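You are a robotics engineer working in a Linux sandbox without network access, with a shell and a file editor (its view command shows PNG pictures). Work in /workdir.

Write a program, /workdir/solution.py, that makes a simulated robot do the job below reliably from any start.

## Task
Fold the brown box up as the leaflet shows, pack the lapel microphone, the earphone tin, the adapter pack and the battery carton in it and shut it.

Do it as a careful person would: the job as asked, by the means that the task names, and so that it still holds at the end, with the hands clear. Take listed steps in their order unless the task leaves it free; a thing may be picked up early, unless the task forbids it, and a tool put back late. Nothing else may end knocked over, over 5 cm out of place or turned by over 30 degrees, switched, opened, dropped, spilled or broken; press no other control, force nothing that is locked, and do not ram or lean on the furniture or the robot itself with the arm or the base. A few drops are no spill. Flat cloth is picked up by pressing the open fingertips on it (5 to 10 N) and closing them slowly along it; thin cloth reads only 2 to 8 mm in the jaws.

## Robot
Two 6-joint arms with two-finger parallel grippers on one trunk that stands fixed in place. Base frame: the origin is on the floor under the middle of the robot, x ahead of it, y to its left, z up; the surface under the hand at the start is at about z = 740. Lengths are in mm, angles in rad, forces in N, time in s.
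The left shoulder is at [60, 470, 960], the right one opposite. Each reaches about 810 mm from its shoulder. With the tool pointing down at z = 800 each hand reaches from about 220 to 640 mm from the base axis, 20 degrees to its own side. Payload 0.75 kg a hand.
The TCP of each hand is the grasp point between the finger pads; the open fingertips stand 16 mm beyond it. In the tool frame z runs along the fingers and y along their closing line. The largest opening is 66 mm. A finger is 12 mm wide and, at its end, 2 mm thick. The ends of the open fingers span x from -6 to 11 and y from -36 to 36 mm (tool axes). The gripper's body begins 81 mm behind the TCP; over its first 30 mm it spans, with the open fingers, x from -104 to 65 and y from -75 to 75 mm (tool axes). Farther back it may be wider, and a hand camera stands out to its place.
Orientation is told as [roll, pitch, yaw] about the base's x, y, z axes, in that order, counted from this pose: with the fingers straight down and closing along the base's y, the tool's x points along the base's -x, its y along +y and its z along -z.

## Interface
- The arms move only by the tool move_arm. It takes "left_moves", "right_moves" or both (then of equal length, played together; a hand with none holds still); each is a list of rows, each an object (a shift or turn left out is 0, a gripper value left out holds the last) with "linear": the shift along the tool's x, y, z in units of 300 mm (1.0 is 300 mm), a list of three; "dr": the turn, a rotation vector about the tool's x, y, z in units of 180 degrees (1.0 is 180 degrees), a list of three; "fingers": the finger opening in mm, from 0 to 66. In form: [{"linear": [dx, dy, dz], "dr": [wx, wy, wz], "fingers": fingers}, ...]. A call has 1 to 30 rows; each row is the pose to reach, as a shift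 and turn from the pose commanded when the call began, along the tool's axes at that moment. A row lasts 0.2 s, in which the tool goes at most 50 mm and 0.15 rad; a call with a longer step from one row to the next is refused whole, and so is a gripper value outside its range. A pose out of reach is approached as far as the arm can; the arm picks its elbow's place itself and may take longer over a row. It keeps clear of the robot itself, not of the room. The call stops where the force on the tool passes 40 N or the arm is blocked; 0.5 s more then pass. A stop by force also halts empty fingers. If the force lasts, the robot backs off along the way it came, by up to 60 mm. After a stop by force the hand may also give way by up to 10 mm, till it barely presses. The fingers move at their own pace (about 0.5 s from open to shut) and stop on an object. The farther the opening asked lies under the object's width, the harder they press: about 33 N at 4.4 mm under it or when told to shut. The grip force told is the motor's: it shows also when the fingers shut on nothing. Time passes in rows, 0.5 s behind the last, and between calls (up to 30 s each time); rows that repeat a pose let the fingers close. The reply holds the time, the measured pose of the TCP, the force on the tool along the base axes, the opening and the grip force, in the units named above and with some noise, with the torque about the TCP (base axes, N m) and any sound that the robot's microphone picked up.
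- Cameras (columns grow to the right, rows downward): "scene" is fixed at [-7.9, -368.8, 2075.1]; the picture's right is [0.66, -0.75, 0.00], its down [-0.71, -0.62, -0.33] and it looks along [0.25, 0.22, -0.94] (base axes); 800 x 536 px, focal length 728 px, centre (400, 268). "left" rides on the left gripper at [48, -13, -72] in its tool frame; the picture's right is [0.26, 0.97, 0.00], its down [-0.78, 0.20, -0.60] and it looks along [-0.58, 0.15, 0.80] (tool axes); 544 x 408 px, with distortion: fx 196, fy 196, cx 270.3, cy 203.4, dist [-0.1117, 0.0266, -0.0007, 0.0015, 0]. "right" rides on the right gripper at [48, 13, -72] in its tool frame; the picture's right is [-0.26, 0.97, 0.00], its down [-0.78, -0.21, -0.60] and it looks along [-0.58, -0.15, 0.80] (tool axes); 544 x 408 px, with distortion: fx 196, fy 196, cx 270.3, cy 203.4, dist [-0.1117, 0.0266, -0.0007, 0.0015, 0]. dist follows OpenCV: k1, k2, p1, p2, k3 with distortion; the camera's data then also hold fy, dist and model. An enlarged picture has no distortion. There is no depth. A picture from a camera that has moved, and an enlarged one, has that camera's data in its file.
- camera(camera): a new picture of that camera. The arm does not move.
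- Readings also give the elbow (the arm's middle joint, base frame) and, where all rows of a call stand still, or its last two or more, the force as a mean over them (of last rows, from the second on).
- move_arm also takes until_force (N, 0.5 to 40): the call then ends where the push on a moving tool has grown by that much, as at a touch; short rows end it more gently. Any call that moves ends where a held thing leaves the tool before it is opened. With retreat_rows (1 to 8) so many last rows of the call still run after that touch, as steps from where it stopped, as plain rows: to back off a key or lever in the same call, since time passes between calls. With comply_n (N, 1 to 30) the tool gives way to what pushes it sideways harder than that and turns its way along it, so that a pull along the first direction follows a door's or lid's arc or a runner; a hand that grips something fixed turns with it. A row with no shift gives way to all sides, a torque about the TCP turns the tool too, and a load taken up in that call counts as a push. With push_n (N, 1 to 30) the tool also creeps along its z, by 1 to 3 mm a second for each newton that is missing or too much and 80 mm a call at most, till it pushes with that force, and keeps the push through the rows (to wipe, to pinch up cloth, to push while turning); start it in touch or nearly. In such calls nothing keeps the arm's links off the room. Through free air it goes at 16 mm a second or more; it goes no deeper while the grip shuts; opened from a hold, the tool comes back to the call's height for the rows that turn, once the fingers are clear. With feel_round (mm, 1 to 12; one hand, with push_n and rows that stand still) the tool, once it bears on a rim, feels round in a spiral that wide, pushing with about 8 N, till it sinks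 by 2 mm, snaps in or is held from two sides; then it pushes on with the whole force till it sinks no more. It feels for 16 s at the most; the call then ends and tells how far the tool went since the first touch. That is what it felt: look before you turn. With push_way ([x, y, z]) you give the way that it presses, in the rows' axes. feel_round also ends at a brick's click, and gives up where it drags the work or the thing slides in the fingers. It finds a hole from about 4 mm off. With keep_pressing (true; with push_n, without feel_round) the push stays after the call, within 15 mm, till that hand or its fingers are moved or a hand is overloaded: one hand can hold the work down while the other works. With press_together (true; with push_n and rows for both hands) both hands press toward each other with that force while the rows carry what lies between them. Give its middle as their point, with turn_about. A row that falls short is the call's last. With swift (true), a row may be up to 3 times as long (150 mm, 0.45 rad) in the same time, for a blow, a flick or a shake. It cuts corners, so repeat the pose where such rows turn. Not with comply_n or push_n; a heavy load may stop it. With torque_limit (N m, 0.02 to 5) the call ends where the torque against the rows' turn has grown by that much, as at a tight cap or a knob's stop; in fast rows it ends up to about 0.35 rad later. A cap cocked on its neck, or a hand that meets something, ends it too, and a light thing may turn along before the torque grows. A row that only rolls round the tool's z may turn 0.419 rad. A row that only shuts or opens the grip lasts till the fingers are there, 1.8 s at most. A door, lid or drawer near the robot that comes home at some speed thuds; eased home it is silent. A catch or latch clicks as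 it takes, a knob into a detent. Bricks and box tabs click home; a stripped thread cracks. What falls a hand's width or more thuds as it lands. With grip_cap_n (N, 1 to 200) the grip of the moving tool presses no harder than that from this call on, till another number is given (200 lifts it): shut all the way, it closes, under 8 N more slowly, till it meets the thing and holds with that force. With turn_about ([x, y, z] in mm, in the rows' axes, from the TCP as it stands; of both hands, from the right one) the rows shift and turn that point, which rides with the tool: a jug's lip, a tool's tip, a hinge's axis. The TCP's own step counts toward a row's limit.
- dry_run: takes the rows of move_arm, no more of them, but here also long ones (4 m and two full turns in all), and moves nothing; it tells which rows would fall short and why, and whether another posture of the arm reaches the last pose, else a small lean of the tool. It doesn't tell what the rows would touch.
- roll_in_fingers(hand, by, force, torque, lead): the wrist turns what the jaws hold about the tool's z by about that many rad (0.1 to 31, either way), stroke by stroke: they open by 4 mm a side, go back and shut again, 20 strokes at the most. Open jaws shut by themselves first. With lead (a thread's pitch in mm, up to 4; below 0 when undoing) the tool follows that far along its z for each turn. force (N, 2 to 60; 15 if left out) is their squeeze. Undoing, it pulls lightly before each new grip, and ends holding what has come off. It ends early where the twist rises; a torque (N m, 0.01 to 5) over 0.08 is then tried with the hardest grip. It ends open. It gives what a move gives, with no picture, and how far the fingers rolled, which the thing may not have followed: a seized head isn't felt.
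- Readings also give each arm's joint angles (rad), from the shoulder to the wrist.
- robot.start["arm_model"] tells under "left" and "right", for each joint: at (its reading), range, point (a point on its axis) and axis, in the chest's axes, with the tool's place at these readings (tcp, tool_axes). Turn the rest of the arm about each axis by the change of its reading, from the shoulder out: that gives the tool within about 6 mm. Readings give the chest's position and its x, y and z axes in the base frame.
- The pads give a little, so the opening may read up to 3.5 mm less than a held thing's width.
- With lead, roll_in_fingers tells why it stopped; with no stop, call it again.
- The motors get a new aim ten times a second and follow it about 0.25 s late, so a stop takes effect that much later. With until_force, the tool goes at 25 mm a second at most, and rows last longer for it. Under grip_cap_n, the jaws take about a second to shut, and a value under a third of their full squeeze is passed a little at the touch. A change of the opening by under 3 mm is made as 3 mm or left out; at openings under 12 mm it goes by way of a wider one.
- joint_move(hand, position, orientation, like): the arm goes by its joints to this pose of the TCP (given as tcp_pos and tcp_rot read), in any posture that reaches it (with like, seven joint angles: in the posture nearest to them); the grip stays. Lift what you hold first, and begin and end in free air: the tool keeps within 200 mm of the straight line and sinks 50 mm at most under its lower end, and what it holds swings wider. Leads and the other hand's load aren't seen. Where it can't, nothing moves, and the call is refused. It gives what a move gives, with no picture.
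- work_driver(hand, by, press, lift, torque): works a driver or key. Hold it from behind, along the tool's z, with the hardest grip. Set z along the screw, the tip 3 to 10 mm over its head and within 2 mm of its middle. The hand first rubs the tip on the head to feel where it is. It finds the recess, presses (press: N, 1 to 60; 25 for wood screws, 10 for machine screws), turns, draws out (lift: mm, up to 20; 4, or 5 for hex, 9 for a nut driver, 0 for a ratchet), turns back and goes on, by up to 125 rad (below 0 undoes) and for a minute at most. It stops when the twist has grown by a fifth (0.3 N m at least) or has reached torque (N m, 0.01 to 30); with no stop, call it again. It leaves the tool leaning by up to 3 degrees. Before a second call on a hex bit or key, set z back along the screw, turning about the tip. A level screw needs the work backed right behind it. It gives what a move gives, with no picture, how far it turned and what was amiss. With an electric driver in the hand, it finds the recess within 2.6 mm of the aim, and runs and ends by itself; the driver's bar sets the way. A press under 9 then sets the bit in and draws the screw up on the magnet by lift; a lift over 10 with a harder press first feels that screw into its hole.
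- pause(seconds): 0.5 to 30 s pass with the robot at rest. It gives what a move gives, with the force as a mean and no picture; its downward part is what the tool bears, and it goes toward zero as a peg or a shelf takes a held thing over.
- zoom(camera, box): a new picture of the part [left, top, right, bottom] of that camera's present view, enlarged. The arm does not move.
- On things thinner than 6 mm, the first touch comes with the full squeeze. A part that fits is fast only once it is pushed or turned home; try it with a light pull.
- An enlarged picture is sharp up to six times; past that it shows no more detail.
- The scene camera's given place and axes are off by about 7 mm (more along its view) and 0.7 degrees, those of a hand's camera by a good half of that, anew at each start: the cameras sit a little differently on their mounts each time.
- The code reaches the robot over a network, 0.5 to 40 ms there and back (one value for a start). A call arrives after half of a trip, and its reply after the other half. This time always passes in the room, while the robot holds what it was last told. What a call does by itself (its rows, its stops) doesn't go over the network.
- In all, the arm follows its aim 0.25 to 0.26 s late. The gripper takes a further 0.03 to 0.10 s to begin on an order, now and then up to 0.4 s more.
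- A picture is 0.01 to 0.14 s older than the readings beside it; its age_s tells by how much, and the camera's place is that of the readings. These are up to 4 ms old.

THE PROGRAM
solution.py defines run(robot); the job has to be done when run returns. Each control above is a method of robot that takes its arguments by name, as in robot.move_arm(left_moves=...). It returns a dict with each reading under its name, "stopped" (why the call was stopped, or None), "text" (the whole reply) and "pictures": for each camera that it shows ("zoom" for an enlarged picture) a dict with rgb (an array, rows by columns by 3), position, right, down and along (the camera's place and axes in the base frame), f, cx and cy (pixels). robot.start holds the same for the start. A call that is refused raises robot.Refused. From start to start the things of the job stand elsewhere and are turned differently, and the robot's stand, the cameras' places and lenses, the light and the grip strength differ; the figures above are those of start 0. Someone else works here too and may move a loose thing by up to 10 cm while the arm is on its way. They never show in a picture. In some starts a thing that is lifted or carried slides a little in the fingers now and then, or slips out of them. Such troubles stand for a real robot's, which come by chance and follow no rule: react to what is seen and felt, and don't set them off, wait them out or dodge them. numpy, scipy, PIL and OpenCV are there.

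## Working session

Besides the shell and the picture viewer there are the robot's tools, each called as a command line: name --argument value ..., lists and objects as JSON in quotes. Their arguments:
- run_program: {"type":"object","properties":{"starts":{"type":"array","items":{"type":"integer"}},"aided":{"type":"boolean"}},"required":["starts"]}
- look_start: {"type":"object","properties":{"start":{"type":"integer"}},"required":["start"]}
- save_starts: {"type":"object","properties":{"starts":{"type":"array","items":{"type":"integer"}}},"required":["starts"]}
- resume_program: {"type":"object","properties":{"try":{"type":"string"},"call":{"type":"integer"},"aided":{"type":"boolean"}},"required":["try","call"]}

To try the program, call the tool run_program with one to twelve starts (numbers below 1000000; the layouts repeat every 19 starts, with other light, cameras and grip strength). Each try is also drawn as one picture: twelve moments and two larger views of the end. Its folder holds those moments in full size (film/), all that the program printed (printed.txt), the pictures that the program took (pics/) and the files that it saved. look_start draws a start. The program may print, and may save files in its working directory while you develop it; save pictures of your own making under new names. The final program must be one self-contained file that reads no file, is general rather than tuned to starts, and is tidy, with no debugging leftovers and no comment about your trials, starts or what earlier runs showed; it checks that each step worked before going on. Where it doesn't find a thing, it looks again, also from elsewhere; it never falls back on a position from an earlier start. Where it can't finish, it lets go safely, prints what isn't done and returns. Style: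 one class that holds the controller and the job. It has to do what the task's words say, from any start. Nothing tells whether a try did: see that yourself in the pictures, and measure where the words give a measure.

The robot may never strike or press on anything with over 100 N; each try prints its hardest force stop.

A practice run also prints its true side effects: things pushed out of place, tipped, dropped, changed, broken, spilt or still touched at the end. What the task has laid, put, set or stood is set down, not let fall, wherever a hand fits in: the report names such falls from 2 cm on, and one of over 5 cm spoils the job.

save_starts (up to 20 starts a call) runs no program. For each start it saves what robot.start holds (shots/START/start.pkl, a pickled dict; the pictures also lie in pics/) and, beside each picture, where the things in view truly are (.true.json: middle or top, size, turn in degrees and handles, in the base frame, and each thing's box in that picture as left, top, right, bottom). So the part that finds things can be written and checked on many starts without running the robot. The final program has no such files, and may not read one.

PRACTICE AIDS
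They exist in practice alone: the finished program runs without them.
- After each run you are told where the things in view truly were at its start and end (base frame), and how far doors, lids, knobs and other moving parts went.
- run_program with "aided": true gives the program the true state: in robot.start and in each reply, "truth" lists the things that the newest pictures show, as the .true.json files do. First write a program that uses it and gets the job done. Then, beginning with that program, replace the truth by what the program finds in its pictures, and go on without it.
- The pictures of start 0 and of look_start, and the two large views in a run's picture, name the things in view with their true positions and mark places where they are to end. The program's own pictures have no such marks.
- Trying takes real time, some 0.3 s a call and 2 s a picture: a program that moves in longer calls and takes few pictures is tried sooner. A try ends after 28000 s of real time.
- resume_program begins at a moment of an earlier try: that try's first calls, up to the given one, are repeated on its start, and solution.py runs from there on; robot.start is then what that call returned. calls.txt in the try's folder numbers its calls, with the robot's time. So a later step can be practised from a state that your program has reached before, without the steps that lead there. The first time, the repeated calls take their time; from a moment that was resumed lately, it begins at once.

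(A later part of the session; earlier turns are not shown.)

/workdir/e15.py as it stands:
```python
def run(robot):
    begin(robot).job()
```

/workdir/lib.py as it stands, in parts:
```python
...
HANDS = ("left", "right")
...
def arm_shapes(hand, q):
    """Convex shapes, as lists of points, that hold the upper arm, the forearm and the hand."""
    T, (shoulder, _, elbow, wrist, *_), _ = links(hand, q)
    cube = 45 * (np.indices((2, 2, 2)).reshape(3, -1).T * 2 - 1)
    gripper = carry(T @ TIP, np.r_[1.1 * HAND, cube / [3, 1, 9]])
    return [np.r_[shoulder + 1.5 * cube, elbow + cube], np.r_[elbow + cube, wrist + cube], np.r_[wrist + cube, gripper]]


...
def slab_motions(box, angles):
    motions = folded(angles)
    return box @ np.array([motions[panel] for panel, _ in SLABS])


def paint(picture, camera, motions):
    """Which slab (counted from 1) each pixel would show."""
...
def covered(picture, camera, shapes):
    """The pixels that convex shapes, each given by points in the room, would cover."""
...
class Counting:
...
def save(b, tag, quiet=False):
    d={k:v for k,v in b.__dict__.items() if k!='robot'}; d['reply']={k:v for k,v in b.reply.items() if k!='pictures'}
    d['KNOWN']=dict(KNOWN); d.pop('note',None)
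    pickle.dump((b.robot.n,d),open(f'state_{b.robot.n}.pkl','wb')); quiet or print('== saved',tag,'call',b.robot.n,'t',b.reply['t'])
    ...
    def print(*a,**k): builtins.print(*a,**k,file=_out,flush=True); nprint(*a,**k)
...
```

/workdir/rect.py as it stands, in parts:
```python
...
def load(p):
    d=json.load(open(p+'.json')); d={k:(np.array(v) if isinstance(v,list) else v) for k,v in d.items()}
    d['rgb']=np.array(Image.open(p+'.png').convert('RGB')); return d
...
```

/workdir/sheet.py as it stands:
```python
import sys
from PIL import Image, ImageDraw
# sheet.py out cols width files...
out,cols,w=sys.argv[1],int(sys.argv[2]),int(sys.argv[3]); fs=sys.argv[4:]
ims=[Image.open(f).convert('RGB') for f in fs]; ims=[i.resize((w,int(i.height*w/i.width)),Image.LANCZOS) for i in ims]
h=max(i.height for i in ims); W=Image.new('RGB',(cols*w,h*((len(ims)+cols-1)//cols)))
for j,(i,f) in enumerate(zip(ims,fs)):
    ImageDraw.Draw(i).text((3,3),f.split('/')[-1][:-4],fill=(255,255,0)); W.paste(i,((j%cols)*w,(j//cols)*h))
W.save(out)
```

View /workdir/tmp/a.png

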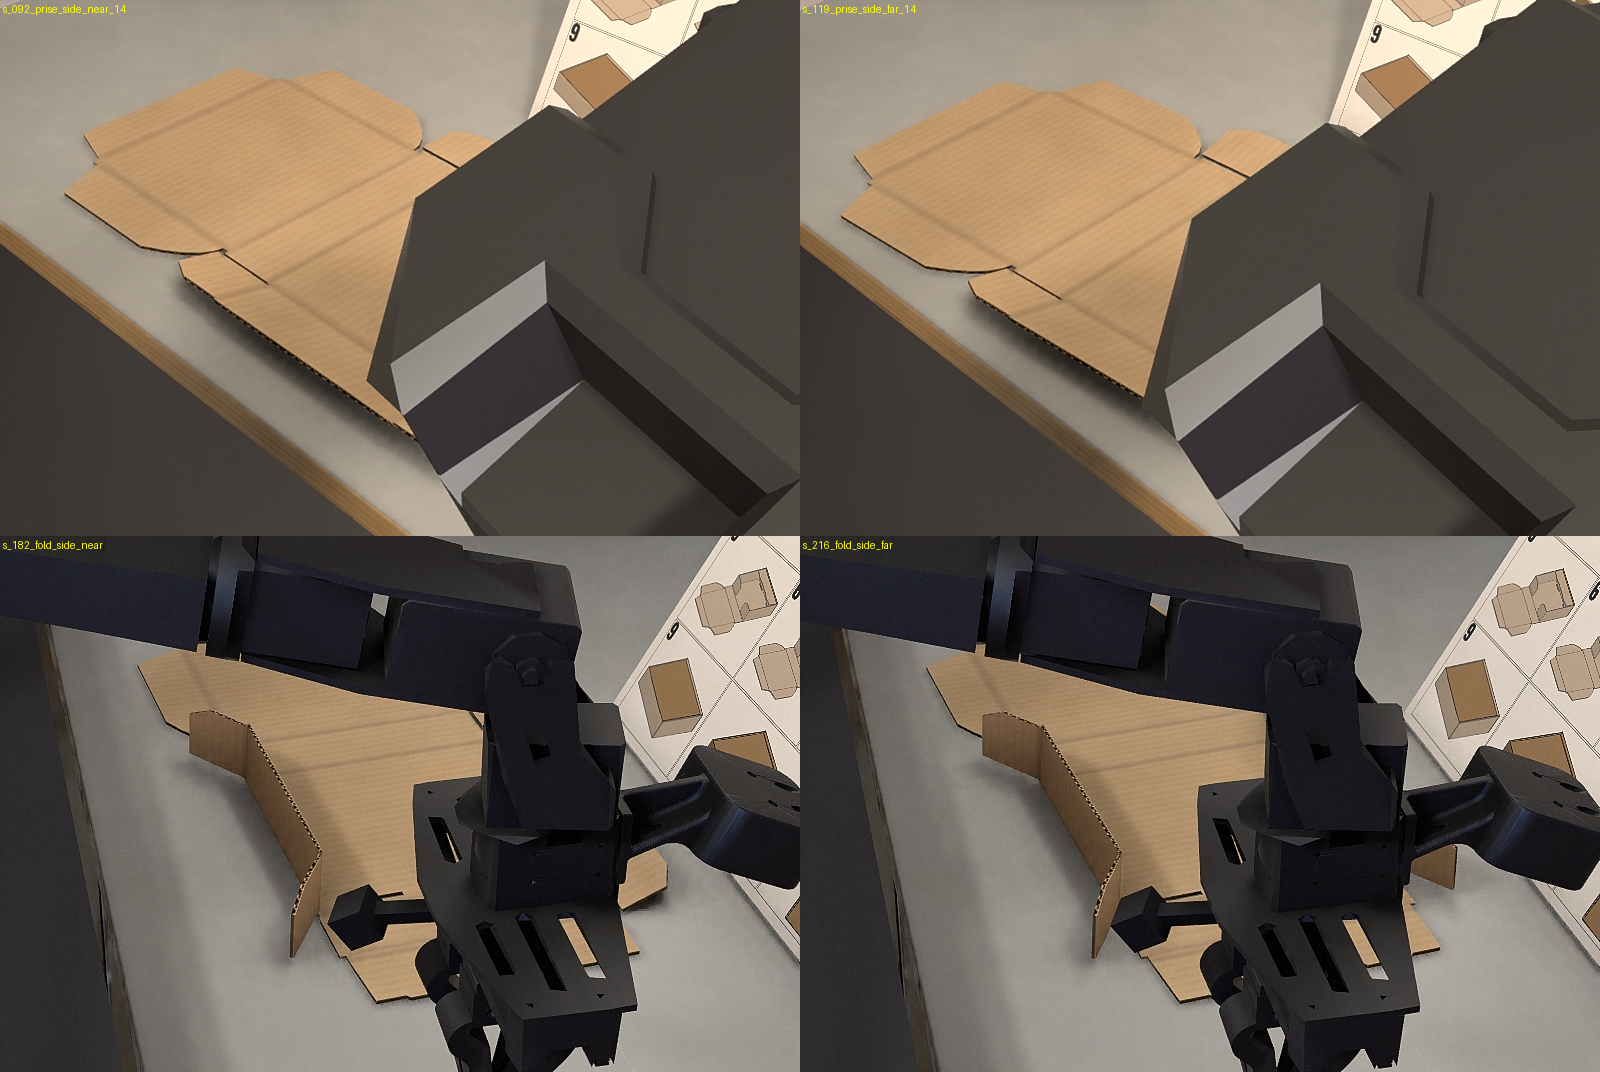

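```bash
cd /workdir && cat src/a_geom.py; python3 - <<'E'
import glob,json,re
seen={}
for f in sorted(glob.glob('runs/*/pics/*scene.json'))+sorted(glob.glob('shots/*/pics/*scene.json')):
    m=re.search(r'start(\d+)',f) or re.search(r'shots/(\d+)',f)
    n=int(m.group(1))
    if n in seen: continue
    d=json.load(open(f)); seen[n]=d
for n in sorted(seen):
    d=seen[n]; print(n,[round(v) for v in d['position']],round(d['f']),end=' | ')
E
```

```text
import re
from collections import namedtuple
from functools import cache, partial

import cv2
import numpy as np
from scipy.interpolate import interp1d
from scipy.ndimage import gaussian_filter, map_coordinates
from scipy.optimize import least_squares
from scipy.spatial.transform import Rotation

# ---------------------------------------------------------------- rigid motions

DOWN = np.diag([-1.0, 1.0, -1.0])


def rx(a):
    c, s = np.cos(a), np.sin(a)
    return np.array([[1, 0, 0], [0, c, -s], [0, s, c]])


def ry(a):
    c, s = np.cos(a), np.sin(a)
    return np.array([[c, 0, s], [0, 1, 0], [-s, 0, c]])


def rz(a):
    c, s = np.cos(a), np.sin(a)
    return np.array([[c, -s, 0], [s, c, 0], [0, 0, 1]])


def rotvec(R):
    return Rotation.from_matrix(R).as_rotvec()


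def rotmat(w):
    return cv2.Rodrigues(np.asarray(w, float))[0]


def pose(R, p):
    T = np.eye(4)
    T[:3, :3] = R
    T[:3, 3] = p
    return T


def shift(p):
    return pose(np.eye(3), p)


def inv(T):
    return pose(T[:3, :3].T, -T[:3, :3].T @ T[:3, 3])


def carry(T, points):
    return np.asarray(points, float) @ T[:3, :3].T + T[:3, 3]


def unit(v):
    v = np.asarray(v, float)
    return v / np.linalg.norm(v)


def blend(A, B, f):
    turn = rotvec(A[:3, :3].T @ B[:3, :3])
    return pose(A[:3, :3] @ rotmat(f * turn), A[:3, 3] + f * (B[:3, 3] - A[:3, 3]))


def apart(A, B):
    """Distance in mm and angle in rad between two poses."""
    return np.linalg.norm(A[:3, 3] - B[:3, 3]), np.linalg.norm(rotvec(A[:3, :3].T @ B[:3, :3]))


def nudged(T, x):
    """T shifted by x[:3] and turned by x[3:], a turn counting as mm at a lever of 200 mm."""
    return pose(rotmat(x[3:6] / 200) @ T[:3, :3], T[:3, 3] + x[:3])


def spread(values, along):
    """Values in between those of a list, at fractional indices."""
    return interp1d(np.arange(len(values)), np.asarray(values, float), axis=0)(along)


def yaw_of(T):
    return np.arctan2(T[1, 0], T[0, 0])


# ---------------------------------------------------------------- the arms

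HANDS = ("left", "right")
MIRROR = {"left": -1.0, "right": 1.0}
SHOULDER = {"left": np.array([60.0, 470.0, 960.0]), "right": np.array([60.0, -470.0, 960.0])}
UPPER_ARM, FOREARM, WRIST_TO_TCP = np.array([60.0, 0.0, 300.0]), 300.0, 199.7
JOINT_LOW = np.array([-3.05, -1.81, 0.04, -3.05, -1.83, -3.05])
JOINT_HIGH = np.array([3.05, 1.22, 3.10, 3.05, 2.19, 3.05])
TIP = shift([2.5, 0.0, 16.0])          # the middle between the fingertips, from the TCP
HALF_TIP = 5.7                         # half a fingertip's width
FINGER = np.array([[x * (HALF_TIP + 0.3 * s), y, -s] for s in np.arange(0, 60, 0.5)      # its edges, from its tip
                   for x in (-1, 1) for y in (0.105 * s, 2 + 0.443 * s)])
HAND = np.array([[x, s * y, z] for s in (-1, 1) for x, y, z in      # corners of the rail and the cameras, from the fingertips
                 [(-25, 76, -90), (20, 76, -90), (-25, 76, -115), (20, 76, -115), (-107, 25, -119), (-107, 25, -144),
                  (-65, 25, -162), (63, 25, -84), (63, 25, -109)]])
STAND = (180.0, 835.0)                 # x and z of the front top edge of the robot's own stand


def links(hand, q):
    """Pose of the TCP, and a point on each joint's axis with that axis."""
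    s, shoulder = MIRROR[hand], SHOULDER[hand]
    R1 = rz(s * q[0])
    elbow = shoulder + R1 @ ry(q[1]) @ UPPER_ARM
    R3 = R1 @ ry(q[1] + q[2])
    wrist = elbow + FOREARM * R3[:, 2]
    R4 = R3 @ rz(s * q[3])
    R6 = R4 @ ry(q[4]) @ rz(s * q[5])
    points = np.array([shoulder, shoulder, elbow, wrist, wrist, wrist])
    axes = np.array([[0, 0, s], R1[:, 1], R1[:, 1], s * R3[:, 2], R4[:, 1], s * R6[:, 2]])
    return pose(R6, wrist + WRIST_TO_TCP * R6[:, 2]), points, axes


def forward(hand, q):
    return links(hand, q)[0]


def inverse(hand, T):
    """Joint angles for a pose of the TCP (elbow up, wrist unflipped), or None out of reach."""
    s = MIRROR[hand]
    w = T[:3, 3] - WRIST_TO_TCP * T[:3, 2] - SHOULDER[hand]
    upper, crook = np.linalg.norm(UPPER_ARM), np.arctan2(UPPER_ARM[0], UPPER_ARM[2])
    c = (w @ w - upper ** 2 - FOREARM ** 2) / (2 * upper * FOREARM)
    if abs(c) > 1:
        return None
    bend, q1 = np.arccos(c), np.arctan2(w[1], w[0])
    lean = np.arctan2(np.hypot(w[0], w[1]), w[2]) - np.arctan2(FOREARM * np.sin(bend), upper + FOREARM * c)
    M = (rz(q1) @ ry(lean + bend)).T @ T[:3, :3]
    return np.array([s * q1, lean - crook, bend + crook, s * np.arctan2(M[1, 2], M[0, 2]),
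                     np.arccos(np.clip(M[2, 2], -1, 1)), s * np.arctan2(M[2, 1], -M[2, 0])])


def jacobian(hand, q):
    """How the fingertips' middle shifts (mm) with each joint (rad)."""
    T, points, axes = links(hand, q)
    return np.cross(axes, (T @ TIP)[:3, 3] - points).T


def lag(hand, q, way):
    """By how much the joints stay behind their aim, from friction (`way` says where each last
    turned, from -1 to 1) and from the arm's weight."""
    reach = np.linalg.norm((links(hand, q)[1][3] - SHOULDER[hand])[:2]) / 500
    friction = np.array([0.12, 0.2 + 0.66 * reach, 0.4, 0.15, 0.18, 0.17])
    return np.radians(way * friction - [0, 1.05 * reach - 0.55, 0, -0.35 * MIRROR[hand], 0.2, 0])


def ease(hand, tip):
    """How far a pose of the fingertips lies inside the arm's comfortable range; below 0 outside."""
    q = inverse(hand, tip @ inv(TIP))
    if q is None:
        return -30.0 - np.linalg.norm(carry(tip, [0, 0, -WRIST_TO_TCP - TIP[2, 3]]) - SHOULDER[hand]) / 100
    return np.degrees(min((q - JOINT_LOW).min() - 0.12, (JOINT_HIGH - q).min() - 0.12, q[2] - 0.75, q[4] - 0.26))


def winds_round(hand, tips):
    """Whether a joint would have to pass its stop between some poses of the fingertips."""
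    joints = [q for q in (inverse(hand, tip @ inv(TIP)) for tip in tips) if q is not None]
    return any(abs(a - b).max() > 3.5 for a, b in zip(joints, joints[1:]))


def arm_shapes(hand, q):
    """Convex shapes, as lists of points, that hold the upper arm, the forearm and the hand."""
    T, (shoulder, _, elbow, wrist, *_), _ = links(hand, q)
    cube = 45 * (np.indices((2, 2, 2)).reshape(3, -1).T * 2 - 1)
    gripper = carry(T @ TIP, np.r_[1.1 * HAND, cube / [3, 1, 9]])
    return [np.r_[shoulder + 1.5 * cube, elbow + cube], np.r_[elbow + cube, wrist + cube], np.r_[wrist + cube, gripper]]


def aim(lean, heading, roll):
    """Tool axes: the fingers point `lean` degrees off straight down, toward `heading` (degrees
    from +x); with roll 0 they close along y and with roll 90 along x, before the lean."""
    h = np.radians(heading)
    return rotmat(np.radians(lean) * np.array([np.sin(h), -np.cos(h), 0])) @ rz(np.radians(roll)) @ DOWN


0 [-8, -369, 2075] 728 | 1 [168, 24, 1816] 673 | 2 [190, 101, 1800] 625 | 3 [130, -18, 2131] 736 | 4 [294, -215, 1796] 403 | 5 [17, -265, 2112] 736 | 6 [161, 117, 1773] 733 | 7 [68, -127, 1755] 590 | 8 [236, -85, 1785] 587 | 9 [11, -1137, 2043] 736 | 10 [-66, 34, 2095] 736 | 11 [101, -188, 1737] 532 | 12 [219, -200, 1703] 515 | 13 [121, -12, 1801] 601 | 14 [229, -34, 1776] 564 | 15 [217, -248, 1757] 526 | 16 [218, -77, 1767] 626 | 17 [-99, 67, 2035] 736 | 18 [116, -189, 1766] 550 | 19 [65, -224, 2097] 690 | 20 [140, 259, 1782] 595 | 21 [-120, -15, 2067] 736 | 23 [8, -61, 2126] 736 | 28 [247, -142, 1807] 500 | 38 [72, -143, 1755] 569 | 47 [261, -27, 1831] 633 | 66 [-88, 65, 2101] 736 | 101 [84, -108, 2133] 736 | 102 [224, 145, 1771] 494 | 103 [89, -152, 2106] 736 | 104 [-121, -1118, 2018] 736 | 105 [18, -142, 1751] 572 | 106 [98, -31, 1758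] 711 | 107 [100, 17, 2060] 736 | 108 [-423, -970, 2043] 736 | 109 [274, 258, 1758] 539 | 110 [18, 81, 2102] 736 | 111 [63, -126, 2109] 736 | 112 [183, -27, 1788] 670 | 113 [38, 37, 2137] 736 | 114 [62, -277, 1737] 512 | 115 [149, 293, 1785] 587 | 116 [219, -58, 1801] 499 | 117 [262, 232, 1772] 581 | 118 [154, -48, 1798] 605 | 119 [50, 70, 1795] 707 | 120 [264, 30, 1806] 736 | 121 [146, -259, 1718] 513 | 122 [85, -358, 2060] 736 | 123 [275, -146, 1798] 437 | 124 [-409, 592, 1746] 736 | 125 [87, -87, 1767] 666 | 126 [314, -122, 1740] 500 | 127 [111, 118, 1791] 718 | 128 [-26, -87, 2091] 736 | 129 [41, 47, 1736] 736 | 130 [-45, 19, 2056] 736 | 131 [271, 107, 1780] 595 | 132 [158, -280, 1764] 552 | 133 [161, 69, 1769] 639 | 134 [120, -426, 2114] 726 | 135 [-14, 60, 1740] 723 | 136 [156, 172, 1756] 694 | 137 [140, 104, 1800] 685 | 138 [267, -219, 1792] 389 | 139 [253, 3, 1810] 642 | 140 [41, -125, 1728] 585 | 141 [67, 46, 1738] 736 | 142 [186, -153, 1784] 516 | 143 [122, -249, 1737] 452 | 144 [64, -132, 2104] 736 | 145 [250, 18, 1747] 698 | 146 [102, -158, 1776] 524 | 147 [237, 51, 1792] 719 | 148 [48, -168, 1771] 660 | 149 [125, 94, 1737] 653 | 150 [-64, -135, 2052] 736 | 151 [108, -58, 1795] 648 | 152 [117, -180, 1759] 492 | 153 [72, -91, 2179] 736 | 154 [-216, -755, 2247] 736 | 155 [276, -330, 1758] 543 | 156 [46, -66, 2134] 736 | 157 [101, 83, 1812] 697 | 158 [263, -62, 1795] 584 | 159 [217, 109, 1779] 518 | 160 [239, -81, 1786] 589 | 161 [37, -64, 2130] 736 | 162 [205, -293, 1744] 461 | 163 [208, 18, 1791] 715 | 164 [319, 100, 1755] 564 | 165 [-137, 29, 2067] 736 | 166 [184, 86, 1792] 732 | 167 [-144, -536, 1382] 736 | 168 [39, 30, 1722] 736 | 169 [-24, -282, 2067] 736 | 170 [-123, -525, 1455] 736 | 171 [110, -1088, 1511] 736 | 172 [-138, -6, 2103] 736 | 174 [286, 338,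 1751] 556 | 1000 [320, 3, 1759] 608 | 1001 [114, -68, 1782] 558 | 
```

save_starts --starts '[200,201,202,203,204,205,206,207,208,209,210,211,212,213,214,215,216,217,218,219]'

```text
shots/200: start.pkl, pics/000_scene.true.json, pics/000_right.true.json, pics/000_left.true.json
shots/201: start.pkl, pics/000_scene.true.json, pics/000_right.true.json, pics/000_left.true.json
shots/202: start.pkl, pics/000_scene.true.json, pics/000_right.true.json, pics/000_left.true.json
shots/203: start.pkl, pics/000_scene.true.json, pics/000_right.true.json, pics/000_left.true.json
shots/204: start.pkl, pics/000_scene.true.json, pics/000_right.true.json, pics/000_left.true.json
shots/205: start.pkl, pics/000_scene.true.json, pics/000_right.true.json, pics/000_left.true.json
shots/206: start.pkl, pics/000_scene.true.json, pics/000_right.true.json, pics/000_left.true.json
shots/207: start.pkl, pics/000_scene.true.json, pics/000_right.true.json, pics/000_left.true.json
shots/208: start.pkl, pics/000_scene.true.json, pics/000_right.true.json, pics/000_left.true.json
shots/209: start.pkl, pics/000_scene.true.json, pics/000_right.true.json, pics/000_left.true.json
shots/210: start.pkl, pics/000_scene.true.json, pics/000_right.true.json, pics/000_left.true.json
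shots/211: start.pkl, pics/000_scene.true.json, pics/000_right.true.json, pics/000_left.true.json
shots/212: start.pkl, pics/000_scene.true.json, pics/000_right.true.json, pics/000_left.true.json
shots/213: start.pkl, pics/000_scene.true.json, pics/000_right.true.json, pics/000_left.true.json
shots/214: start.pkl, pics/000_scene.true.json, pics/000_right.true.json, pics/000_left.true.json
shots/215: start.pkl, pics/000_scene.true.json, pics/000_right.true.json, pics/000_left.true.json
shots/216: start.pkl, pics/000_scene.true.json, pics/000_right.true.json, pics/000_left.true.json
shots/217: start.pkl, pics/000_scene.true.json, pics/000_right.true.json, pics/000_left.true.json
shots/218: start.pkl, pics/000_scene.true.json, pics/000_right.true.json, pics/000_left.true.json
shots/219: start.pkl, pics/000_scene.true.json, pics/000_right.true.json, pics/000_left.true.json
```

```bash
cd /workdir; cat src/e_goods.py src/e_lid.py
```

```text
    # -------- the goods

    def find(self, name):
        """Looks for a thing with the scene camera and, unless that shows it clearly, with the right
        hand's: first near where it was or in front of the box, then all over the table."""
        near = self.goods[name][:3, 3] if name in self.goods else carry(self.box, [0, -220, 10])
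        for reach in (330, 330, 900):
            picture = self.look_down(np.array([near, carry(self.box, [0, 0, 10])]), reach - 100)
            found = find_thing(picture, self.scene_camera, GOODS[name], near, reach)
            self.find_note(name, picture, self.scene_camera, found)
            if found and found[0] < 0.8:
                self.goods[name] = found[1]
            elif not self.guarded(partial(self.study, name, found[1][:3, 3] if found else near)):
                continue
            self.first_seen.setdefault(name, self.goods[name])
            return
        raise GiveUp(f"the {name} is nowhere to be seen")

    def study(self, name, near):
        """Looks at a thing from several sides, as it may lean on something or lie on its side. Tells
        whether it was seen."""
        thing, views = GOODS[name], []
        for distance, style in ((170, (15, 0, 0)), (130, (20, 90, 90)), (130, (25, 60, -70)), (260, (10, 0, 30))):
            if distance > 200 and len(views) > 1:
                break
            picture, camera = self.look_from("right", np.r_[near[:2], TABLE + 20], distance, style)
            found = find_thing(picture, camera, thing, near)
            self.find_note(name, picture, camera, found)
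            if found:
                views.append(found)
                near = found[1][:3, 3]
        self.swing(right=self.within_reach("right", shift([0, 0, 60]) @ self.target("right")))
        self.park()
        if not views:
            return False
        planes, start = np.concatenate([view[2] for view in views]), min(views, key=lambda view: view[0])[1]
        tips = [rx(0.6), rx(-0.6), ry(0.6), ry(-0.6), rx(np.pi / 2), ry(np.pi / 2)]
        tipped = min((fit_thing(thing, planes, start @ pose(R, [0, 0, 12]), range(6)) for R in tips), key=lambda fit: fit[0])
        flat = fit_thing(thing, planes, start, (0, 1, 5))
        self.goods[name] = flat[1] if flat[0] < tipped[0] + 0.35 else tipped[1]
        print("  study", name, round(flat[0], 2), round(tipped[0], 2), (inv(self.box) @ self.goods[name])[:3].round(2).tolist())
        return True

    def inside(self, name):
        return (abs(carry(inv(self.box), self.goods[name][:3, 3])) < [82, 76, 29]).all()

    def wall_gap(self, tip, opening):
        """How far the fingers stay from the tray's walls."""
        fingers = np.concatenate([(FINGER[::5] + [0, opening / 2, 0]) * [1, s, 1] for s in (1, -1)])
        x, y, z = carry(inv(self.box) @ tip, fingers).T
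        return np.maximum(abs(np.maximum(abs(x) - 96, np.maximum(y - 88, -88 - y))) - 4, z - 51).min()

    def grasp(self, name):
        """How to take a thing as it lies to its place in the box or, if it doesn't lie flat, back to
        where it was: the fingertips' poses at both ends, and the thing's width between them."""
        thing, G = GOODS[name], self.goods[name]
        frame, width = jaws_frame(thing, G)
        if lies_flat(G):
            there = self.box @ shift([*thing.spot, CARD + thing.size[2] / 2])
        else:
            up = frame[:3, :3].T @ G[:3, 2] * np.sign(G[2, 2])
            there = pose(rotmat(unit([up[1], -up[0], 0]) * min(np.arccos(up[2]), 0.65)), self.first_seen[name][:3, 3])
            there[2, 3] += FOOT + 2 - carry(there @ inv(frame) @ G, body(thing, True))[:, 2].min()

        def ends(style):
            lean, out, flip = style
            R = ry(-np.radians(out)) @ rx(np.radians(lean)) @ rz(flip * np.pi / 2) @ DOWN
            return [T @ pose(R, [0, 6 * np.tan(np.radians(lean)), -3]) for T in (frame, there)]

        outs = (0, 4, 8, 12, -6, 18, -12, -18) if width != thing.size[2] else (0, 15, -15, 30, -30)
        styles = [(lean, out, flip) for out in outs for lean in (*range(0, 40, 4), *range(-6, -40, -6)) for flip in (1, -1)]
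        styles.sort(key=lambda k: max(2 - min(self.wall_gap(T, width + 12) for T in ends(k)), 0) // 2)
        return *ends(self.easiest("right", lambda k: [shift([0, 0, z]) @ T for T in ends(k) for z in (0, 65)], styles)), width

    def approach(self, name):
        """Brings the right hand over a thing and makes sure by its camera how that lies. Gives the grasp."""
        studied = not lies_flat(self.goods[name])
        for _ in range(4):
            pick = self.grasp(name)[0]
            self.swing(fingers={"right": 66}, right=self.within_reach("right", shift([0, 0, 20]) @ pick @ shift([0, 0, -75])))
            if studied:
                return self.grasp(name)
            picture, camera = self.look_now("right")
            found = find_thing(picture, camera, GOODS[name], pick[:3, 3])
            self.find_note(name, picture, camera, found)
            if found and found[0] < 0.9:
                moved, self.goods[name] = apart(found[1], self.goods[name])[0], found[1]
                if moved < 25:
                    return self.grasp(name)
            else:
                self.swing(right=self.within_reach("right", shift([0, 0, 60]) @ self.target("right")))
                studied = self.study(name, (found[1] if found else pick)[:3, 3])
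                if not studied:
                    break
        raise Upset(f"the {name} is not where it seemed to be")

    def fetch(self, name):
        """Picks a thing up and sets it down as its grasp says, going low till it has to cross a wall."""
        def above(T, z):
            return shift([0, 0, z]) @ T

        self.set_down.discard(name)
        pick, place, width = self.approach(name)
        flat, gate = lies_flat(self.goods[name]), 110 + GOODS[name].size[1] / 2
        self.swing(fingers={"right": min(width + 18, 66)}, right=above(pick, 65))
        self.glide(right=above(pick, 24))
        self.settle("right")
        self.glide(speed=40, right=pick)
        self.note("right", "at " + name)
        if self.tip("right")[2, 3] > pick[2, 3] + 7:
            raise Upset(f"a finger has come down on the {name}")
        self.settle("right", tries=1)
        if abs(self.grip("right", 0, 25) - width + 1) > 6:
            raise Upset(f"the jaws have missed the {name}")
        way = [above(pick, 64), above(place, 64)]
        if flat and carry(inv(self.box), pick[:3, 3])[1] < -gate:
            before = shift((-gate - GOODS[name].spot[1]) * self.box[:3, 1]) @ place
            way = [above(pick, 28), above(before, 30), above(before, 64), way[-1]]
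        self.carrying = True
        try:
            self.glide(speed=80, right=way[:-1])
            self.check_box()
            self.glide(speed=80, right=[way[-1], above(place, 14)])
            self.settle("right", tries=2)
            self.glide(speed=20, right=above(place, -1))
        except Upset:
            if self.grip("right", 0, 25) < width - 7:
                raise
            if apart(self.tip("right"), place)[0] > 18:
                self.glide(right=above(self.target("right"), max(pick[2, 3] + 64 - self.target("right")[2, 3], 0)))
                self.glide(speed=60, right=[above(pick, 64), above(pick, 1)])
                raise
        finally:
            self.carrying = False
        self.note("right", "down")
        if flat and self.reply["right_gripper_width"] > width - 7:
            self.set_down.add(name)
        self.grip("right", min(width + 10, 66))
        self.goods[name] = place @ inv(pick) @ self.goods[name]
        self.glide(right=above(place, 75))
        self.park()

    # -------- the tray as a whole

    def take_side(self, boxes):
        """The right hand takes the tray's near side by its faces. Gives the hand's poses for some poses of the tray."""
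        def plan(style):
            poses = [pose(rz(yaw_of(box)) @ aim(*style), carry(box, [-96.5, 5, 27])) for box in boxes]
            return [shift([0, 0, 80]) @ poses[0], *poses]

        above, *poses = plan(self.easiest("right", plan, [(lean, 90, roll) for lean in range(6, 37, 6) for roll in (90, -90)]))
        self.swing(fingers={"right": 36}, right=above)
        self.check_box()
        self.glide(right=poses[0])
        self.settle("right")
        self.grip("right", 0, 16)
        self.note("right", "pinched")
        return poses

    def leave_side(self):
        self.grip("right", 30, 16)
        self.note("right", "open")
        self.glide(right=self.within_reach("right", shift([0, 0, 90]) @ self.target("right")))
        self.grip("right", 66)
        self.park()

    def tow(self, goal):
        """Draws the tray over the table to a pose."""
        self.glide(speed=50, right=self.take_side([blend(self.box, goal, f) for f in np.linspace(0, 1, 5)]))
        self.settle("right", tries=2)
        self.box = goal
        self.note("right", "towed")
        self.leave_side()

    def tip_tray(self):
        """Tips the tray while the left hand holds the back wall down. Set down again, the tray lifts
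        the back wall and the lid off the table."""
        crease = self.crease("back wall")
        self.hold("left", 40, 118, 40, -82)
        poses = self.take_side([crease @ pose(ry(a), 0) @ inv(crease) @ self.box for a in np.radians(np.linspace(0, 52, 8))])
        self.glide(speed=40, right=poses[1:])
        self.note("right", "up")
        self.wait(6)
        self.glide(speed=60, right=poses[:1:-1])
        self.note("right", "back")
        self.lift_off("left")
        self.glide(speed=40, right=poses[1::-1])
        self.angle["back wall"] = 16.0
        self.leave_side()

    # -------- the lid

    def twist(self, panel, out, along, upto, skews):
        """Takes a panel of the raised lid by its faces, `out` and `along` from its crease, and turns it
        about that. The fingers point at the crease, but for a skew toward one of its ends."""
        def pinching(angle, style):
            side, skew = style
            R = rz(np.radians(skew)) @ np.column_stack([[0, -side, 0], [0, 0, side], [-1, 0, 0]])
            return self.standing(panel, {panel: angle}) @ pose(R, [out, along, 0])

        def path(style):
            poses = [pinching(a, style) for a in (*np.linspace(self.angle[panel], upto, 10), *np.linspace(upto, sprung_back(upto), 4)[1:])]
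            before, after = [T @ shift([0, 0, -50]) for T in (poses[0], poses[-1])]
            return [shift([-10, 40, 45]) @ before, before, *poses, after, shift([-10, 40, 45]) @ after]

        way = path(self.easiest("left", path, [(side, skew) for skew in skews for side in (-1, 1)]))
        coming, turning, easing, leaving = way[:3], way[3:12], way[12:15], way[15:]
        self.swing(fingers={"left": 40}, left=coming[0])
        self.glide(left=coming[1:])
        self.settle("left", tries=2)
        self.note("left", "round", self.crease(panel))
        if not 0.7 < self.grip("left", 0) < 10:
            raise Upset(f"the jaws have missed the {panel}")
        self.note("left", f"pinched {self.reply['left_gripper_width']}", self.crease(panel))
        self.glide(speed=40, left=turning)
        self.note("left", "turned", self.crease(panel))
        self.wait(8)
        self.glide(speed=60, left=easing)
        self.grip("left", 24)
        self.note("left", "open", self.crease(panel))
        self.glide(left=leaving)
        self.angle[panel] = sprung_back(upto)

    def pushing(self, panel, angles, lean, out):
        """Pose with both open fingertips on a panel's outside. A lean above 0 is the left hand's, from behind the box."""
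        R = self.box[:3, :3] @ aim(lean, -90, -90 * np.sign(lean))
        return pose(R, self.behind(panel, angles, R, 1, out, 0))

    def push_lid(self, upto):
        """The left hand takes the back wall up and the lid over to an angle. Gives the poses it went through.
        It pushes as near to the back wall as it can, or the lid's own crease would give first."""
        def pushing(back, lid):
            out = np.interp(back, [16, 40, 80], [184, 152, 97])
            panel, out = ("flap", out - width_of("lid")) if self.angle["flap"] < 20 else ("lid", min(out, 152))
            return self.pushing(panel, {"back wall": back, "lid": lid}, np.interp(back + lid, [70, 154], [62, 54]), out)

        poses = [pushing(back, self.angle["lid"]) for back in np.linspace(self.angle["back wall"], 90, 6)]
        poses += [pushing(90, lid) for lid in np.arange(upto, self.angle["lid"], -10)[::-1]]
        behind = shift(-70 * poses[0][:3, 2]) @ poses[0]
        self.swing(fingers={"left": 66}, left=shift([0, 0, 70]) @ behind)
        self.glide(left=[shift([0, 0, -6]) @ T for T in (behind, poses[0])])
        self.glide(speed=80, left=poses)
        return poses

    def back_up(self, hand, wall):
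        """Sets both open fingertips against a wall's outside, so that the box can't slide that way."""
        stop = self.pushing(wall, {wall: 90}, -42 * MIRROR[hand], 34)
        away = self.crease(wall)[:3, 0]
        self.glide(fingers={hand: 66}, **{hand: [shift(35 * away + [0, 0, 60]) @ stop, shift(12 * away) @ stop]})
        self.settle(hand)
        self.glide(speed=20, **{hand: stop})
        self.note(hand, "stop")

    def shut(self):
        crease = self.crease("front wall")

        def outside(panel, angles, out):
            return carry(inv(crease) @ self.standing(panel, angles), [out, 0, -CARD / 2])[::2]

        def tucking(lid, flap, side):
            """The right hand's pose and opening with one fingertip on the lid and one on the flap."""
            angles = {"back wall": 89, "lid": lid, "flap": flap}
            return self.astride(crease, side, 0, outside("lid", angles, 144), outside("flap", angles, np.interp(lid, [70, 80], [27, 20])))

        rest = self.angle["flap"]
        stages = [(62, rest - 12), (62, rest), (62, 75), (62, 90), (62, 102), (63, 112), (67, 112), (71, 111), (75, 108), (79, 103)]
        side = self.easiest("right", lambda k: [tucking(*stage, k)[0] for stage in stages], [k for k, _ in self.either_way("right", crease, [0])])
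        poses, openings = zip(*[tucking(*stage, side) for stage in stages])
        self.swing(right=shift([0, -40, 90]) @ self.pushing("front wall", {}, -42, 34))
        self.check_box()
        self.back_up("right", "front wall")
        self.push_lid(62)
        self.note("left", "over")
        self.angle.update({"back wall": 90.0, "lid": 62.0})
        before = shift(45 * crease[:3, 0] + [0, 0, 30]) @ poses[0]
        self.glide(right=shift(50 * crease[:3, 0] + [0, 0, 50]) @ self.target("right"))
        self.swing(right=before)
        self.glide(fingers={"right": openings[0]}, right=shift([0, 0, 18]) @ poses[0])
        self.settle("right")
        self.glide(speed=30, right=poses[0])
        self.note("right", "on lid")
        self.glide(left=shift(-60 * crease[:3, 0] + [0, 0, 25]) @ self.target("left"))
        self.back_up("left", "back wall")
        self.frame = None
        self.follow("right", poses[1:6], openings[1:6], limit=8)
        self.insist("right", 8, 1.5)
        self.follow("right", poses[6:], openings[6:], limit=8)
        pressing = [(80, -28, 38), (80.5, -22, 45), (81, -10, 52), (82, 2, 56), (84, 12, 58), (88, 12, 58), (91.5, 12, 58)]
        poses = [self.finger_at(crease, side, tilt, 0, *outside("lid", {"back wall": 89, "lid": lid}, 144), -opening / 2) for lid, tilt, opening in pressing]
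        self.follow("right", poses, [opening for *_, opening in pressing], limit=8)
        self.insist("right", 12, 1.5)
        self.note("right", "pressed")
        self.wait(5)
        self.glide(left=shift(-20 * crease[:3, 0]) @ self.target("left"))
        self.angle.update({"back wall": 88.0, "lid": 92.0, "flap": 87.0})
        self.let_go(*HANDS)
```

save_starts --starts '[220,221,222,223,224,225,226,227,228,229,230,231,232,233,234,235,236,237,238,239]'

```text
shots/220: start.pkl, pics/000_scene.true.json, pics/000_right.true.json, pics/000_left.true.json
shots/221: start.pkl, pics/000_scene.true.json, pics/000_right.true.json, pics/000_left.true.json
shots/222: start.pkl, pics/000_scene.true.json, pics/000_right.true.json, pics/000_left.true.json
shots/223: start.pkl, pics/000_scene.true.json, pics/000_right.true.json, pics/000_left.true.json
shots/224: start.pkl, pics/000_scene.true.json, pics/000_right.true.json, pics/000_left.true.json
shots/225: start.pkl, pics/000_scene.true.json, pics/000_right.true.json, pics/000_left.true.json
shots/226: start.pkl, pics/000_scene.true.json, pics/000_right.true.json, pics/000_left.true.json
shots/227: start.pkl, pics/000_scene.true.json, pics/000_right.true.json, pics/000_left.true.json
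shots/228: start.pkl, pics/000_scene.true.json, pics/000_right.true.json, pics/000_left.true.json
shots/229: start.pkl, pics/000_scene.true.json, pics/000_right.true.json, pics/000_left.true.json
shots/230: start.pkl, pics/000_scene.true.json, pics/000_right.true.json, pics/000_left.true.json
shots/231: start.pkl, pics/000_scene.true.json, pics/000_right.true.json, pics/000_left.true.json
shots/232: start.pkl, pics/000_scene.true.json, pics/000_right.true.json, pics/000_left.true.json
shots/233: start.pkl, pics/000_scene.true.json, pics/000_right.true.json, pics/000_left.true.json
shots/234: start.pkl, pics/000_scene.true.json, pics/000_right.true.json, pics/000_left.true.json
shots/235: start.pkl, pics/000_scene.true.json, pics/000_right.true.json, pics/000_left.true.json
shots/236: start.pkl, pics/000_scene.true.json, pics/000_right.true.json, pics/000_left.true.json
shots/237: start.pkl, pics/000_scene.true.json, pics/000_right.true.json, pics/000_left.true.json
shots/238: start.pkl, pics/000_scene.true.json, pics/000_right.true.json, pics/000_left.true.json
shots/239: start.pkl, pics/000_scene.true.json, pics/000_right.true.json, pics/000_left.true.json
```

save_starts --starts '[240,241,242,243,244,245,246,247,248,249,250,251,252,253,254,255,256,257,258,259]'

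```text
shots/240: start.pkl, pics/000_scene.true.json, pics/000_right.true.json, pics/000_left.true.json
shots/241: start.pkl, pics/000_scene.true.json, pics/000_right.true.json, pics/000_left.true.json
shots/242: start.pkl, pics/000_scene.true.json, pics/000_right.true.json, pics/000_left.true.json
shots/243: start.pkl, pics/000_scene.true.json, pics/000_right.true.json, pics/000_left.true.json
shots/244: start.pkl, pics/000_scene.true.json, pics/000_right.true.json, pics/000_left.true.json
shots/245: start.pkl, pics/000_scene.true.json, pics/000_right.true.json, pics/000_left.true.json
shots/246: start.pkl, pics/000_scene.true.json, pics/000_right.true.json, pics/000_left.true.json
shots/247: start.pkl, pics/000_scene.true.json, pics/000_right.true.json, pics/000_left.true.json
shots/248: start.pkl, pics/000_scene.true.json, pics/000_right.true.json, pics/000_left.true.json
shots/249: start.pkl, pics/000_scene.true.json, pics/000_right.true.json, pics/000_left.true.json
shots/250: start.pkl, pics/000_scene.true.json, pics/000_right.true.json, pics/000_left.true.json
shots/251: start.pkl, pics/000_scene.true.json, pics/000_right.true.json, pics/000_left.true.json
shots/252: start.pkl, pics/000_scene.true.json, pics/000_right.true.json, pics/000_left.true.json
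shots/253: start.pkl, pics/000_scene.true.json, pics/000_right.true.json, pics/000_left.true.json
shots/254: start.pkl, pics/000_scene.true.json, pics/000_right.true.json, pics/000_left.true.json
shots/255: start.pkl, pics/000_scene.true.json, pics/000_right.true.json, pics/000_left.true.json
shots/256: start.pkl, pics/000_scene.true.json, pics/000_right.true.json, pics/000_left.true.json
shots/257: start.pkl, pics/000_scene.true.json, pics/000_right.true.json, pics/000_left.true.json
shots/258: start.pkl, pics/000_scene.true.json, pics/000_right.true.json, pics/000_left.true.json
shots/259: start.pkl, pics/000_scene.true.json, pics/000_right.true.json, pics/000_left.true.json
```

save_starts --starts '[260,261,262,263,264,265,266,267,268,269,270,271,272,273,274,275,276,277,278,279]'

```text
shots/260: start.pkl, pics/000_scene.true.json, pics/000_right.true.json, pics/000_left.true.json
shots/261: start.pkl, pics/000_scene.true.json, pics/000_right.true.json, pics/000_left.true.json
shots/262: start.pkl, pics/000_scene.true.json, pics/000_right.true.json, pics/000_left.true.json
shots/263: start.pkl, pics/000_scene.true.json, pics/000_right.true.json, pics/000_left.true.json
shots/264: start.pkl, pics/000_scene.true.json, pics/000_right.true.json, pics/000_left.true.json
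shots/265: start.pkl, pics/000_scene.true.json, pics/000_right.true.json, pics/000_left.true.json
shots/266: start.pkl, pics/000_scene.true.json, pics/000_right.true.json, pics/000_left.true.json
shots/267: start.pkl, pics/000_scene.true.json, pics/000_right.true.json, pics/000_left.true.json
shots/268: start.pkl, pics/000_scene.true.json, pics/000_right.true.json, pics/000_left.true.json
shots/269: start.pkl, pics/000_scene.true.json, pics/000_right.true.json, pics/000_left.true.json
shots/270: start.pkl, pics/000_scene.true.json, pics/000_right.true.json, pics/000_left.true.json
shots/271: start.pkl, pics/000_scene.true.json, pics/000_right.true.json, pics/000_left.true.json
shots/272: start.pkl, pics/000_scene.true.json, pics/000_right.true.json, pics/000_left.true.json
shots/273: start.pkl, pics/000_scene.true.json, pics/000_right.true.json, pics/000_left.true.json
shots/274: start.pkl, pics/000_scene.true.json, pics/000_right.true.json, pics/000_left.true.json
shots/275: start.pkl, pics/000_scene.true.json, pics/000_right.true.json, pics/000_left.true.json
shots/276: start.pkl, pics/000_scene.true.json, pics/000_right.true.json, pics/000_left.true.json
shots/277: start.pkl, pics/000_scene.true.json, pics/000_right.true.json, pics/000_left.true.json
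shots/278: start.pkl, pics/000_scene.true.json, pics/000_right.true.json, pics/000_left.true.json
shots/279: start.pkl, pics/000_scene.true.json, pics/000_right.true.json, pics/000_left.true.json
```

save_starts --starts '[280,281,282,283,284,285,286,287,288,289,290,291,292,293,294,295,296,297,298,299]'

```text
shots/280: start.pkl, pics/000_scene.true.json, pics/000_right.true.json, pics/000_left.true.json
shots/281: start.pkl, pics/000_scene.true.json, pics/000_right.true.json, pics/000_left.true.json
shots/282: start.pkl, pics/000_scene.true.json, pics/000_right.true.json, pics/000_left.true.json
shots/283: start.pkl, pics/000_scene.true.json, pics/000_right.true.json, pics/000_left.true.json
shots/284: start.pkl, pics/000_scene.true.json, pics/000_right.true.json, pics/000_left.true.json
shots/285: start.pkl, pics/000_scene.true.json, pics/000_right.true.json, pics/000_left.true.json
shots/286: start.pkl, pics/000_scene.true.json, pics/000_right.true.json, pics/000_left.true.json
shots/287: start.pkl, pics/000_scene.true.json, pics/000_right.true.json, pics/000_left.true.json
shots/288: start.pkl, pics/000_scene.true.json, pics/000_right.true.json, pics/000_left.true.json
shots/289: start.pkl, pics/000_scene.true.json, pics/000_right.true.json, pics/000_left.true.json
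shots/290: start.pkl, pics/000_scene.true.json, pics/000_right.true.json, pics/000_left.true.json
shots/291: start.pkl, pics/000_scene.true.json, pics/000_right.true.json, pics/000_left.true.json
shots/292: start.pkl, pics/000_scene.true.json, pics/000_right.true.json, pics/000_left.true.json
shots/293: start.pkl, pics/000_scene.true.json, pics/000_right.true.json, pics/000_left.true.json
shots/294: start.pkl, pics/000_scene.true.json, pics/000_right.true.json, pics/000_left.true.json
shots/295: start.pkl, pics/000_scene.true.json, pics/000_right.true.json, pics/000_left.true.json
shots/296: start.pkl, pics/000_scene.true.json, pics/000_right.true.json, pics/000_left.true.json
shots/297: start.pkl, pics/000_scene.true.json, pics/000_right.true.json, pics/000_left.true.json
shots/298: start.pkl, pics/000_scene.true.json, pics/000_right.true.json, pics/000_left.true.json
shots/299: start.pkl, pics/000_scene.true.json, pics/000_right.true.json, pics/000_left.true.json
```

save_starts --starts '[300,301,302,303,304,305,306,307,308,309,310,311,312,313,314,315,316,317,318,319]'

```text
shots/300: start.pkl, pics/000_scene.true.json, pics/000_right.true.json, pics/000_left.true.json
shots/301: start.pkl, pics/000_scene.true.json, pics/000_right.true.json, pics/000_left.true.json
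shots/302: start.pkl, pics/000_scene.true.json, pics/000_right.true.json, pics/000_left.true.json
shots/303: start.pkl, pics/000_scene.true.json, pics/000_right.true.json, pics/000_left.true.json
shots/304: start.pkl, pics/000_scene.true.json, pics/000_right.true.json, pics/000_left.true.json
shots/305: start.pkl, pics/000_scene.true.json, pics/000_right.true.json, pics/000_left.true.json
shots/306: start.pkl, pics/000_scene.true.json, pics/000_right.true.json, pics/000_left.true.json
shots/307: start.pkl, pics/000_scene.true.json, pics/000_right.true.json, pics/000_left.true.json
shots/308: start.pkl, pics/000_scene.true.json, pics/000_right.true.json, pics/000_left.true.json
shots/309: start.pkl, pics/000_scene.true.json, pics/000_right.true.json, pics/000_left.true.json
shots/310: start.pkl, pics/000_scene.true.json, pics/000_right.true.json, pics/000_left.true.json
shots/311: start.pkl, pics/000_scene.true.json, pics/000_right.true.json, pics/000_left.true.json
shots/312: start.pkl, pics/000_scene.true.json, pics/000_right.true.json, pics/000_left.true.json
shots/313: start.pkl, pics/000_scene.true.json, pics/000_right.true.json, pics/000_left.true.json
shots/314: start.pkl, pics/000_scene.true.json, pics/000_right.true.json, pics/000_left.true.json
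shots/315: start.pkl, pics/000_scene.true.json, pics/000_right.true.json, pics/000_left.true.json
shots/316: start.pkl, pics/000_scene.true.json, pics/000_right.true.json, pics/000_left.true.json
shots/317: start.pkl, pics/000_scene.true.json, pics/000_right.true.json, pics/000_left.true.json
shots/318: start.pkl, pics/000_scene.true.json, pics/000_right.true.json, pics/000_left.true.json
shots/319: start.pkl, pics/000_scene.true.json, pics/000_right.true.json, pics/000_left.true.json
```

save_starts --starts '[320,321,322,323,324,325,326,327,328,329,330,331,332,333,334,335,336,337,338,339]'

```text
shots/320: start.pkl, pics/000_scene.true.json, pics/000_right.true.json, pics/000_left.true.json
shots/321: start.pkl, pics/000_scene.true.json, pics/000_right.true.json, pics/000_left.true.json
shots/322: start.pkl, pics/000_scene.true.json, pics/000_right.true.json, pics/000_left.true.json
shots/323: start.pkl, pics/000_scene.true.json, pics/000_right.true.json, pics/000_left.true.json
shots/324: start.pkl, pics/000_scene.true.json, pics/000_right.true.json, pics/000_left.true.json
shots/325: start.pkl, pics/000_scene.true.json, pics/000_right.true.json, pics/000_left.true.json
shots/326: start.pkl, pics/000_scene.true.json, pics/000_right.true.json, pics/000_left.true.json
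shots/327: start.pkl, pics/000_scene.true.json, pics/000_right.true.json, pics/000_left.true.json
shots/328: start.pkl, pics/000_scene.true.json, pics/000_right.true.json, pics/000_left.true.json
shots/329: start.pkl, pics/000_scene.true.json, pics/000_right.true.json, pics/000_left.true.json
shots/330: start.pkl, pics/000_scene.true.json, pics/000_right.true.json, pics/000_left.true.json
shots/331: start.pkl, pics/000_scene.true.json, pics/000_right.true.json, pics/000_left.true.json
shots/332: start.pkl, pics/000_scene.true.json, pics/000_right.true.json, pics/000_left.true.json
shots/333: start.pkl, pics/000_scene.true.json, pics/000_right.true.json, pics/000_left.true.json
shots/334: start.pkl, pics/000_scene.true.json, pics/000_right.true.json, pics/000_left.true.json
shots/335: start.pkl, pics/000_scene.true.json, pics/000_right.true.json, pics/000_left.true.json
shots/336: start.pkl, pics/000_scene.true.json, pics/000_right.true.json, pics/000_left.true.json
shots/337: start.pkl, pics/000_scene.true.json, pics/000_right.true.json, pics/000_left.true.json
shots/338: start.pkl, pics/000_scene.true.json, pics/000_right.true.json, pics/000_left.true.json
shots/339: start.pkl, pics/000_scene.true.json, pics/000_right.true.json, pics/000_left.true.json
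```

```bash
cd /workdir && cat > cams.py <<'E'
import glob,json,re,numpy as np
def cams():
    seen={}
    for f in sorted(glob.glob('runs/*/pics/*scene.json'))+sorted(glob.glob('shots/*/pics/000_scene.json')):
        m=re.search(r'start(\d+)',f) or re.search(r'shots/(\d+)',f)
        n=int(m.group(1))
        if n not in seen: seen[n]=json.load(open(f))
    return seen
if __name__=='__main__':
    S=cams(); print(len(S))
    for n in sorted(S):
        d=S[n]; p=np.array(d['position']); v=p-[430,50,740]; el=np.degrees(np.arctan2(v[2],np.hypot(v[0],v[1])))
        if el<58 or p[0]>350: print(n,p.round().astype(int).tolist(),'f',round(d['f']),'el',round(el),'az',round(np.degrees(np.arctan2(v[1],v[0]))),'dist',round(np.linalg.norm(v)))
E
python3 cams.py; cat lib.py | head -20; cat mk.sh; cat final.py
```

```text
242
9 [11, -1137, 2043] f 736 el 46 az -109 dist 1812
104 [-121, -1118, 2018] f 736 el 45 az -115 dist 1817
108 [-423, -970, 2043] f 736 el 44 az -130 dist 1861
124 [-409, 592, 1746] f 736 el 45 az 147 dist 1417
154 [-216, -755, 2247] f 736 el 56 az -129 dist 1827
167 [-144, -536, 1382] f 736 el 38 az -134 dist 1041
170 [-123, -525, 1455] f 736 el 42 az -134 dist 1071
171 [110, -1088, 1511] f 736 el 33 az -106 dist 1411
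213 [118, -1334, 1846] f 736 el 38 az -103 dist 1798
232 [182, -588, 1567] f 732 el 50 az -111 dist 1074
237 [338, -519, 1650] f 684 el 58 az -99 dist 1077
245 [-354, -1033, 1867] f 736 el 40 az -126 dist 1749
277 [-74, 594, 1412] f 625 el 42 az 133 dist 1001
299 [-86, -356, 1546] f 631 el 51 az -142 dist 1040
300 [-56, -434, 1564] f 674 el 50 az -135 dist 1072
312 [41, -417, 1661] f 613 el 57 az -130 dist 1104
324 [-29, -696, 1896] f 736 el 53 az -122 dist 1451
329 [-16, -368, 1615] f 602 el 55 az -137 dist 1067
337 [-86, -403, 1538] f 660 el 49 az -139 dist 1052
import re
from collections import namedtuple
from functools import cache, partial

import cv2
import numpy as np
from scipy.interpolate import interp1d
from scipy.ndimage import gaussian_filter, map_coordinates
from scipy.optimize import least_squares
from scipy.spatial.transform import Rotation

# ---------------------------------------------------------------- rigid motions

DOWN = np.diag([-1.0, 1.0, -1.0])


def rx(a):
    c, s = np.cos(a), np.sin(a)
    return np.array([[1, 0, 0], [0, c, -s], [0, s, c]])

#!/bin/bash
cd /workdir; cat src/[a-c]_*.py $(ls src/[d-g]_*.py 2>/dev/null) src/dev.py $1 > solution.py; cat src/[a-c]_*.py $(ls src/[d-g]_*.py 2>/dev/null) src/dev.py > lib.py; python3 -m py_compile solution.py
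"""Builds the clean solution.py from src without the development hooks."""
import glob, re, subprocess
text=open('/workdir/src/0_head.txt').read()+''.join(open(f).read() for f in sorted(glob.glob('/workdir/src/[a-f]_*.py')))
keep=('print(f"Backing off','print("The box is','print(f"Stopped','print(f"Couldn')
out=[]
for l in text.split('\n'):
    s=l.strip()
    if re.match(r'self\.(note|\w+_note)\(',s) or s.startswith('self.frame =') or (s.startswith('print(') and not s.startswith(keep)): continue
    out.append(l)
text='\n'.join(out).rstrip('\n')+'\n\n\ndef run(robot):\n    BoxPacker(robot).job()\n'
text=re.sub(r'\n{4,}','\n\n\n',text)
assert not re.search(r'note\b|self\.frame|truth|pickle|open\(',text), re.findall(r'.*(?:note\b|self\.frame|truth|pickle|open\().*',text)
open('/workdir/solution.py','w').write(text); compile(text,'solution.py','exec'); print(len(text.split('\n')),'lines; longest',max(map(len,text.split('\n'))))
```

```bash
cd /workdir && ./mk.sh e15.py && cat > vt9.py <<'E'
from lib import *
import sys,glob
def overlay(f,out):
    d=pickle.load(open(f,'rb')); pic,cam=d['pic'],d['camera']
    arms=[s for h in HANDS for s in arm_shapes(h,d['joints'][h])]
    m=covered(pic,cam,arms).astype(np.uint8); im=pic['rgb'].copy()
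    im[cv2.morphologyEx(m,cv2.MORPH_GRADIENT,np.ones((3,3)))>0]=(255,0,0)
    for box,ang,c in [(d['box'],d['angle'],(0,255,0))]+([(d['true'][0],{**d['angle'],**d['true'][1]},(0,128,255))] if 'true' in d else []):
        s=(paint(pic,cam,slab_motions(box,ang))>0).astype(np.uint8); im[cv2.morphologyEx(s,cv2.MORPH_GRADIENT,np.ones((2,2)))>0]=c
    Image.fromarray(im).save(out)
if __name__=='__main__':
    for i,f in enumerate(sys.argv[1:]): overlay(f,f'tmp/ov{i}.png')
E
python3 vt9.py runs/081_start167/w_040*.pkl runs/081_start167/w_138*.pkl runs/081_start171/w_216*.pkl runs/081_start170/w_4[0-4]*.pkl; python3 sheet.py tmp/a.png 2 800 tmp/ov[0-3].png
```

```text
(no output)
```

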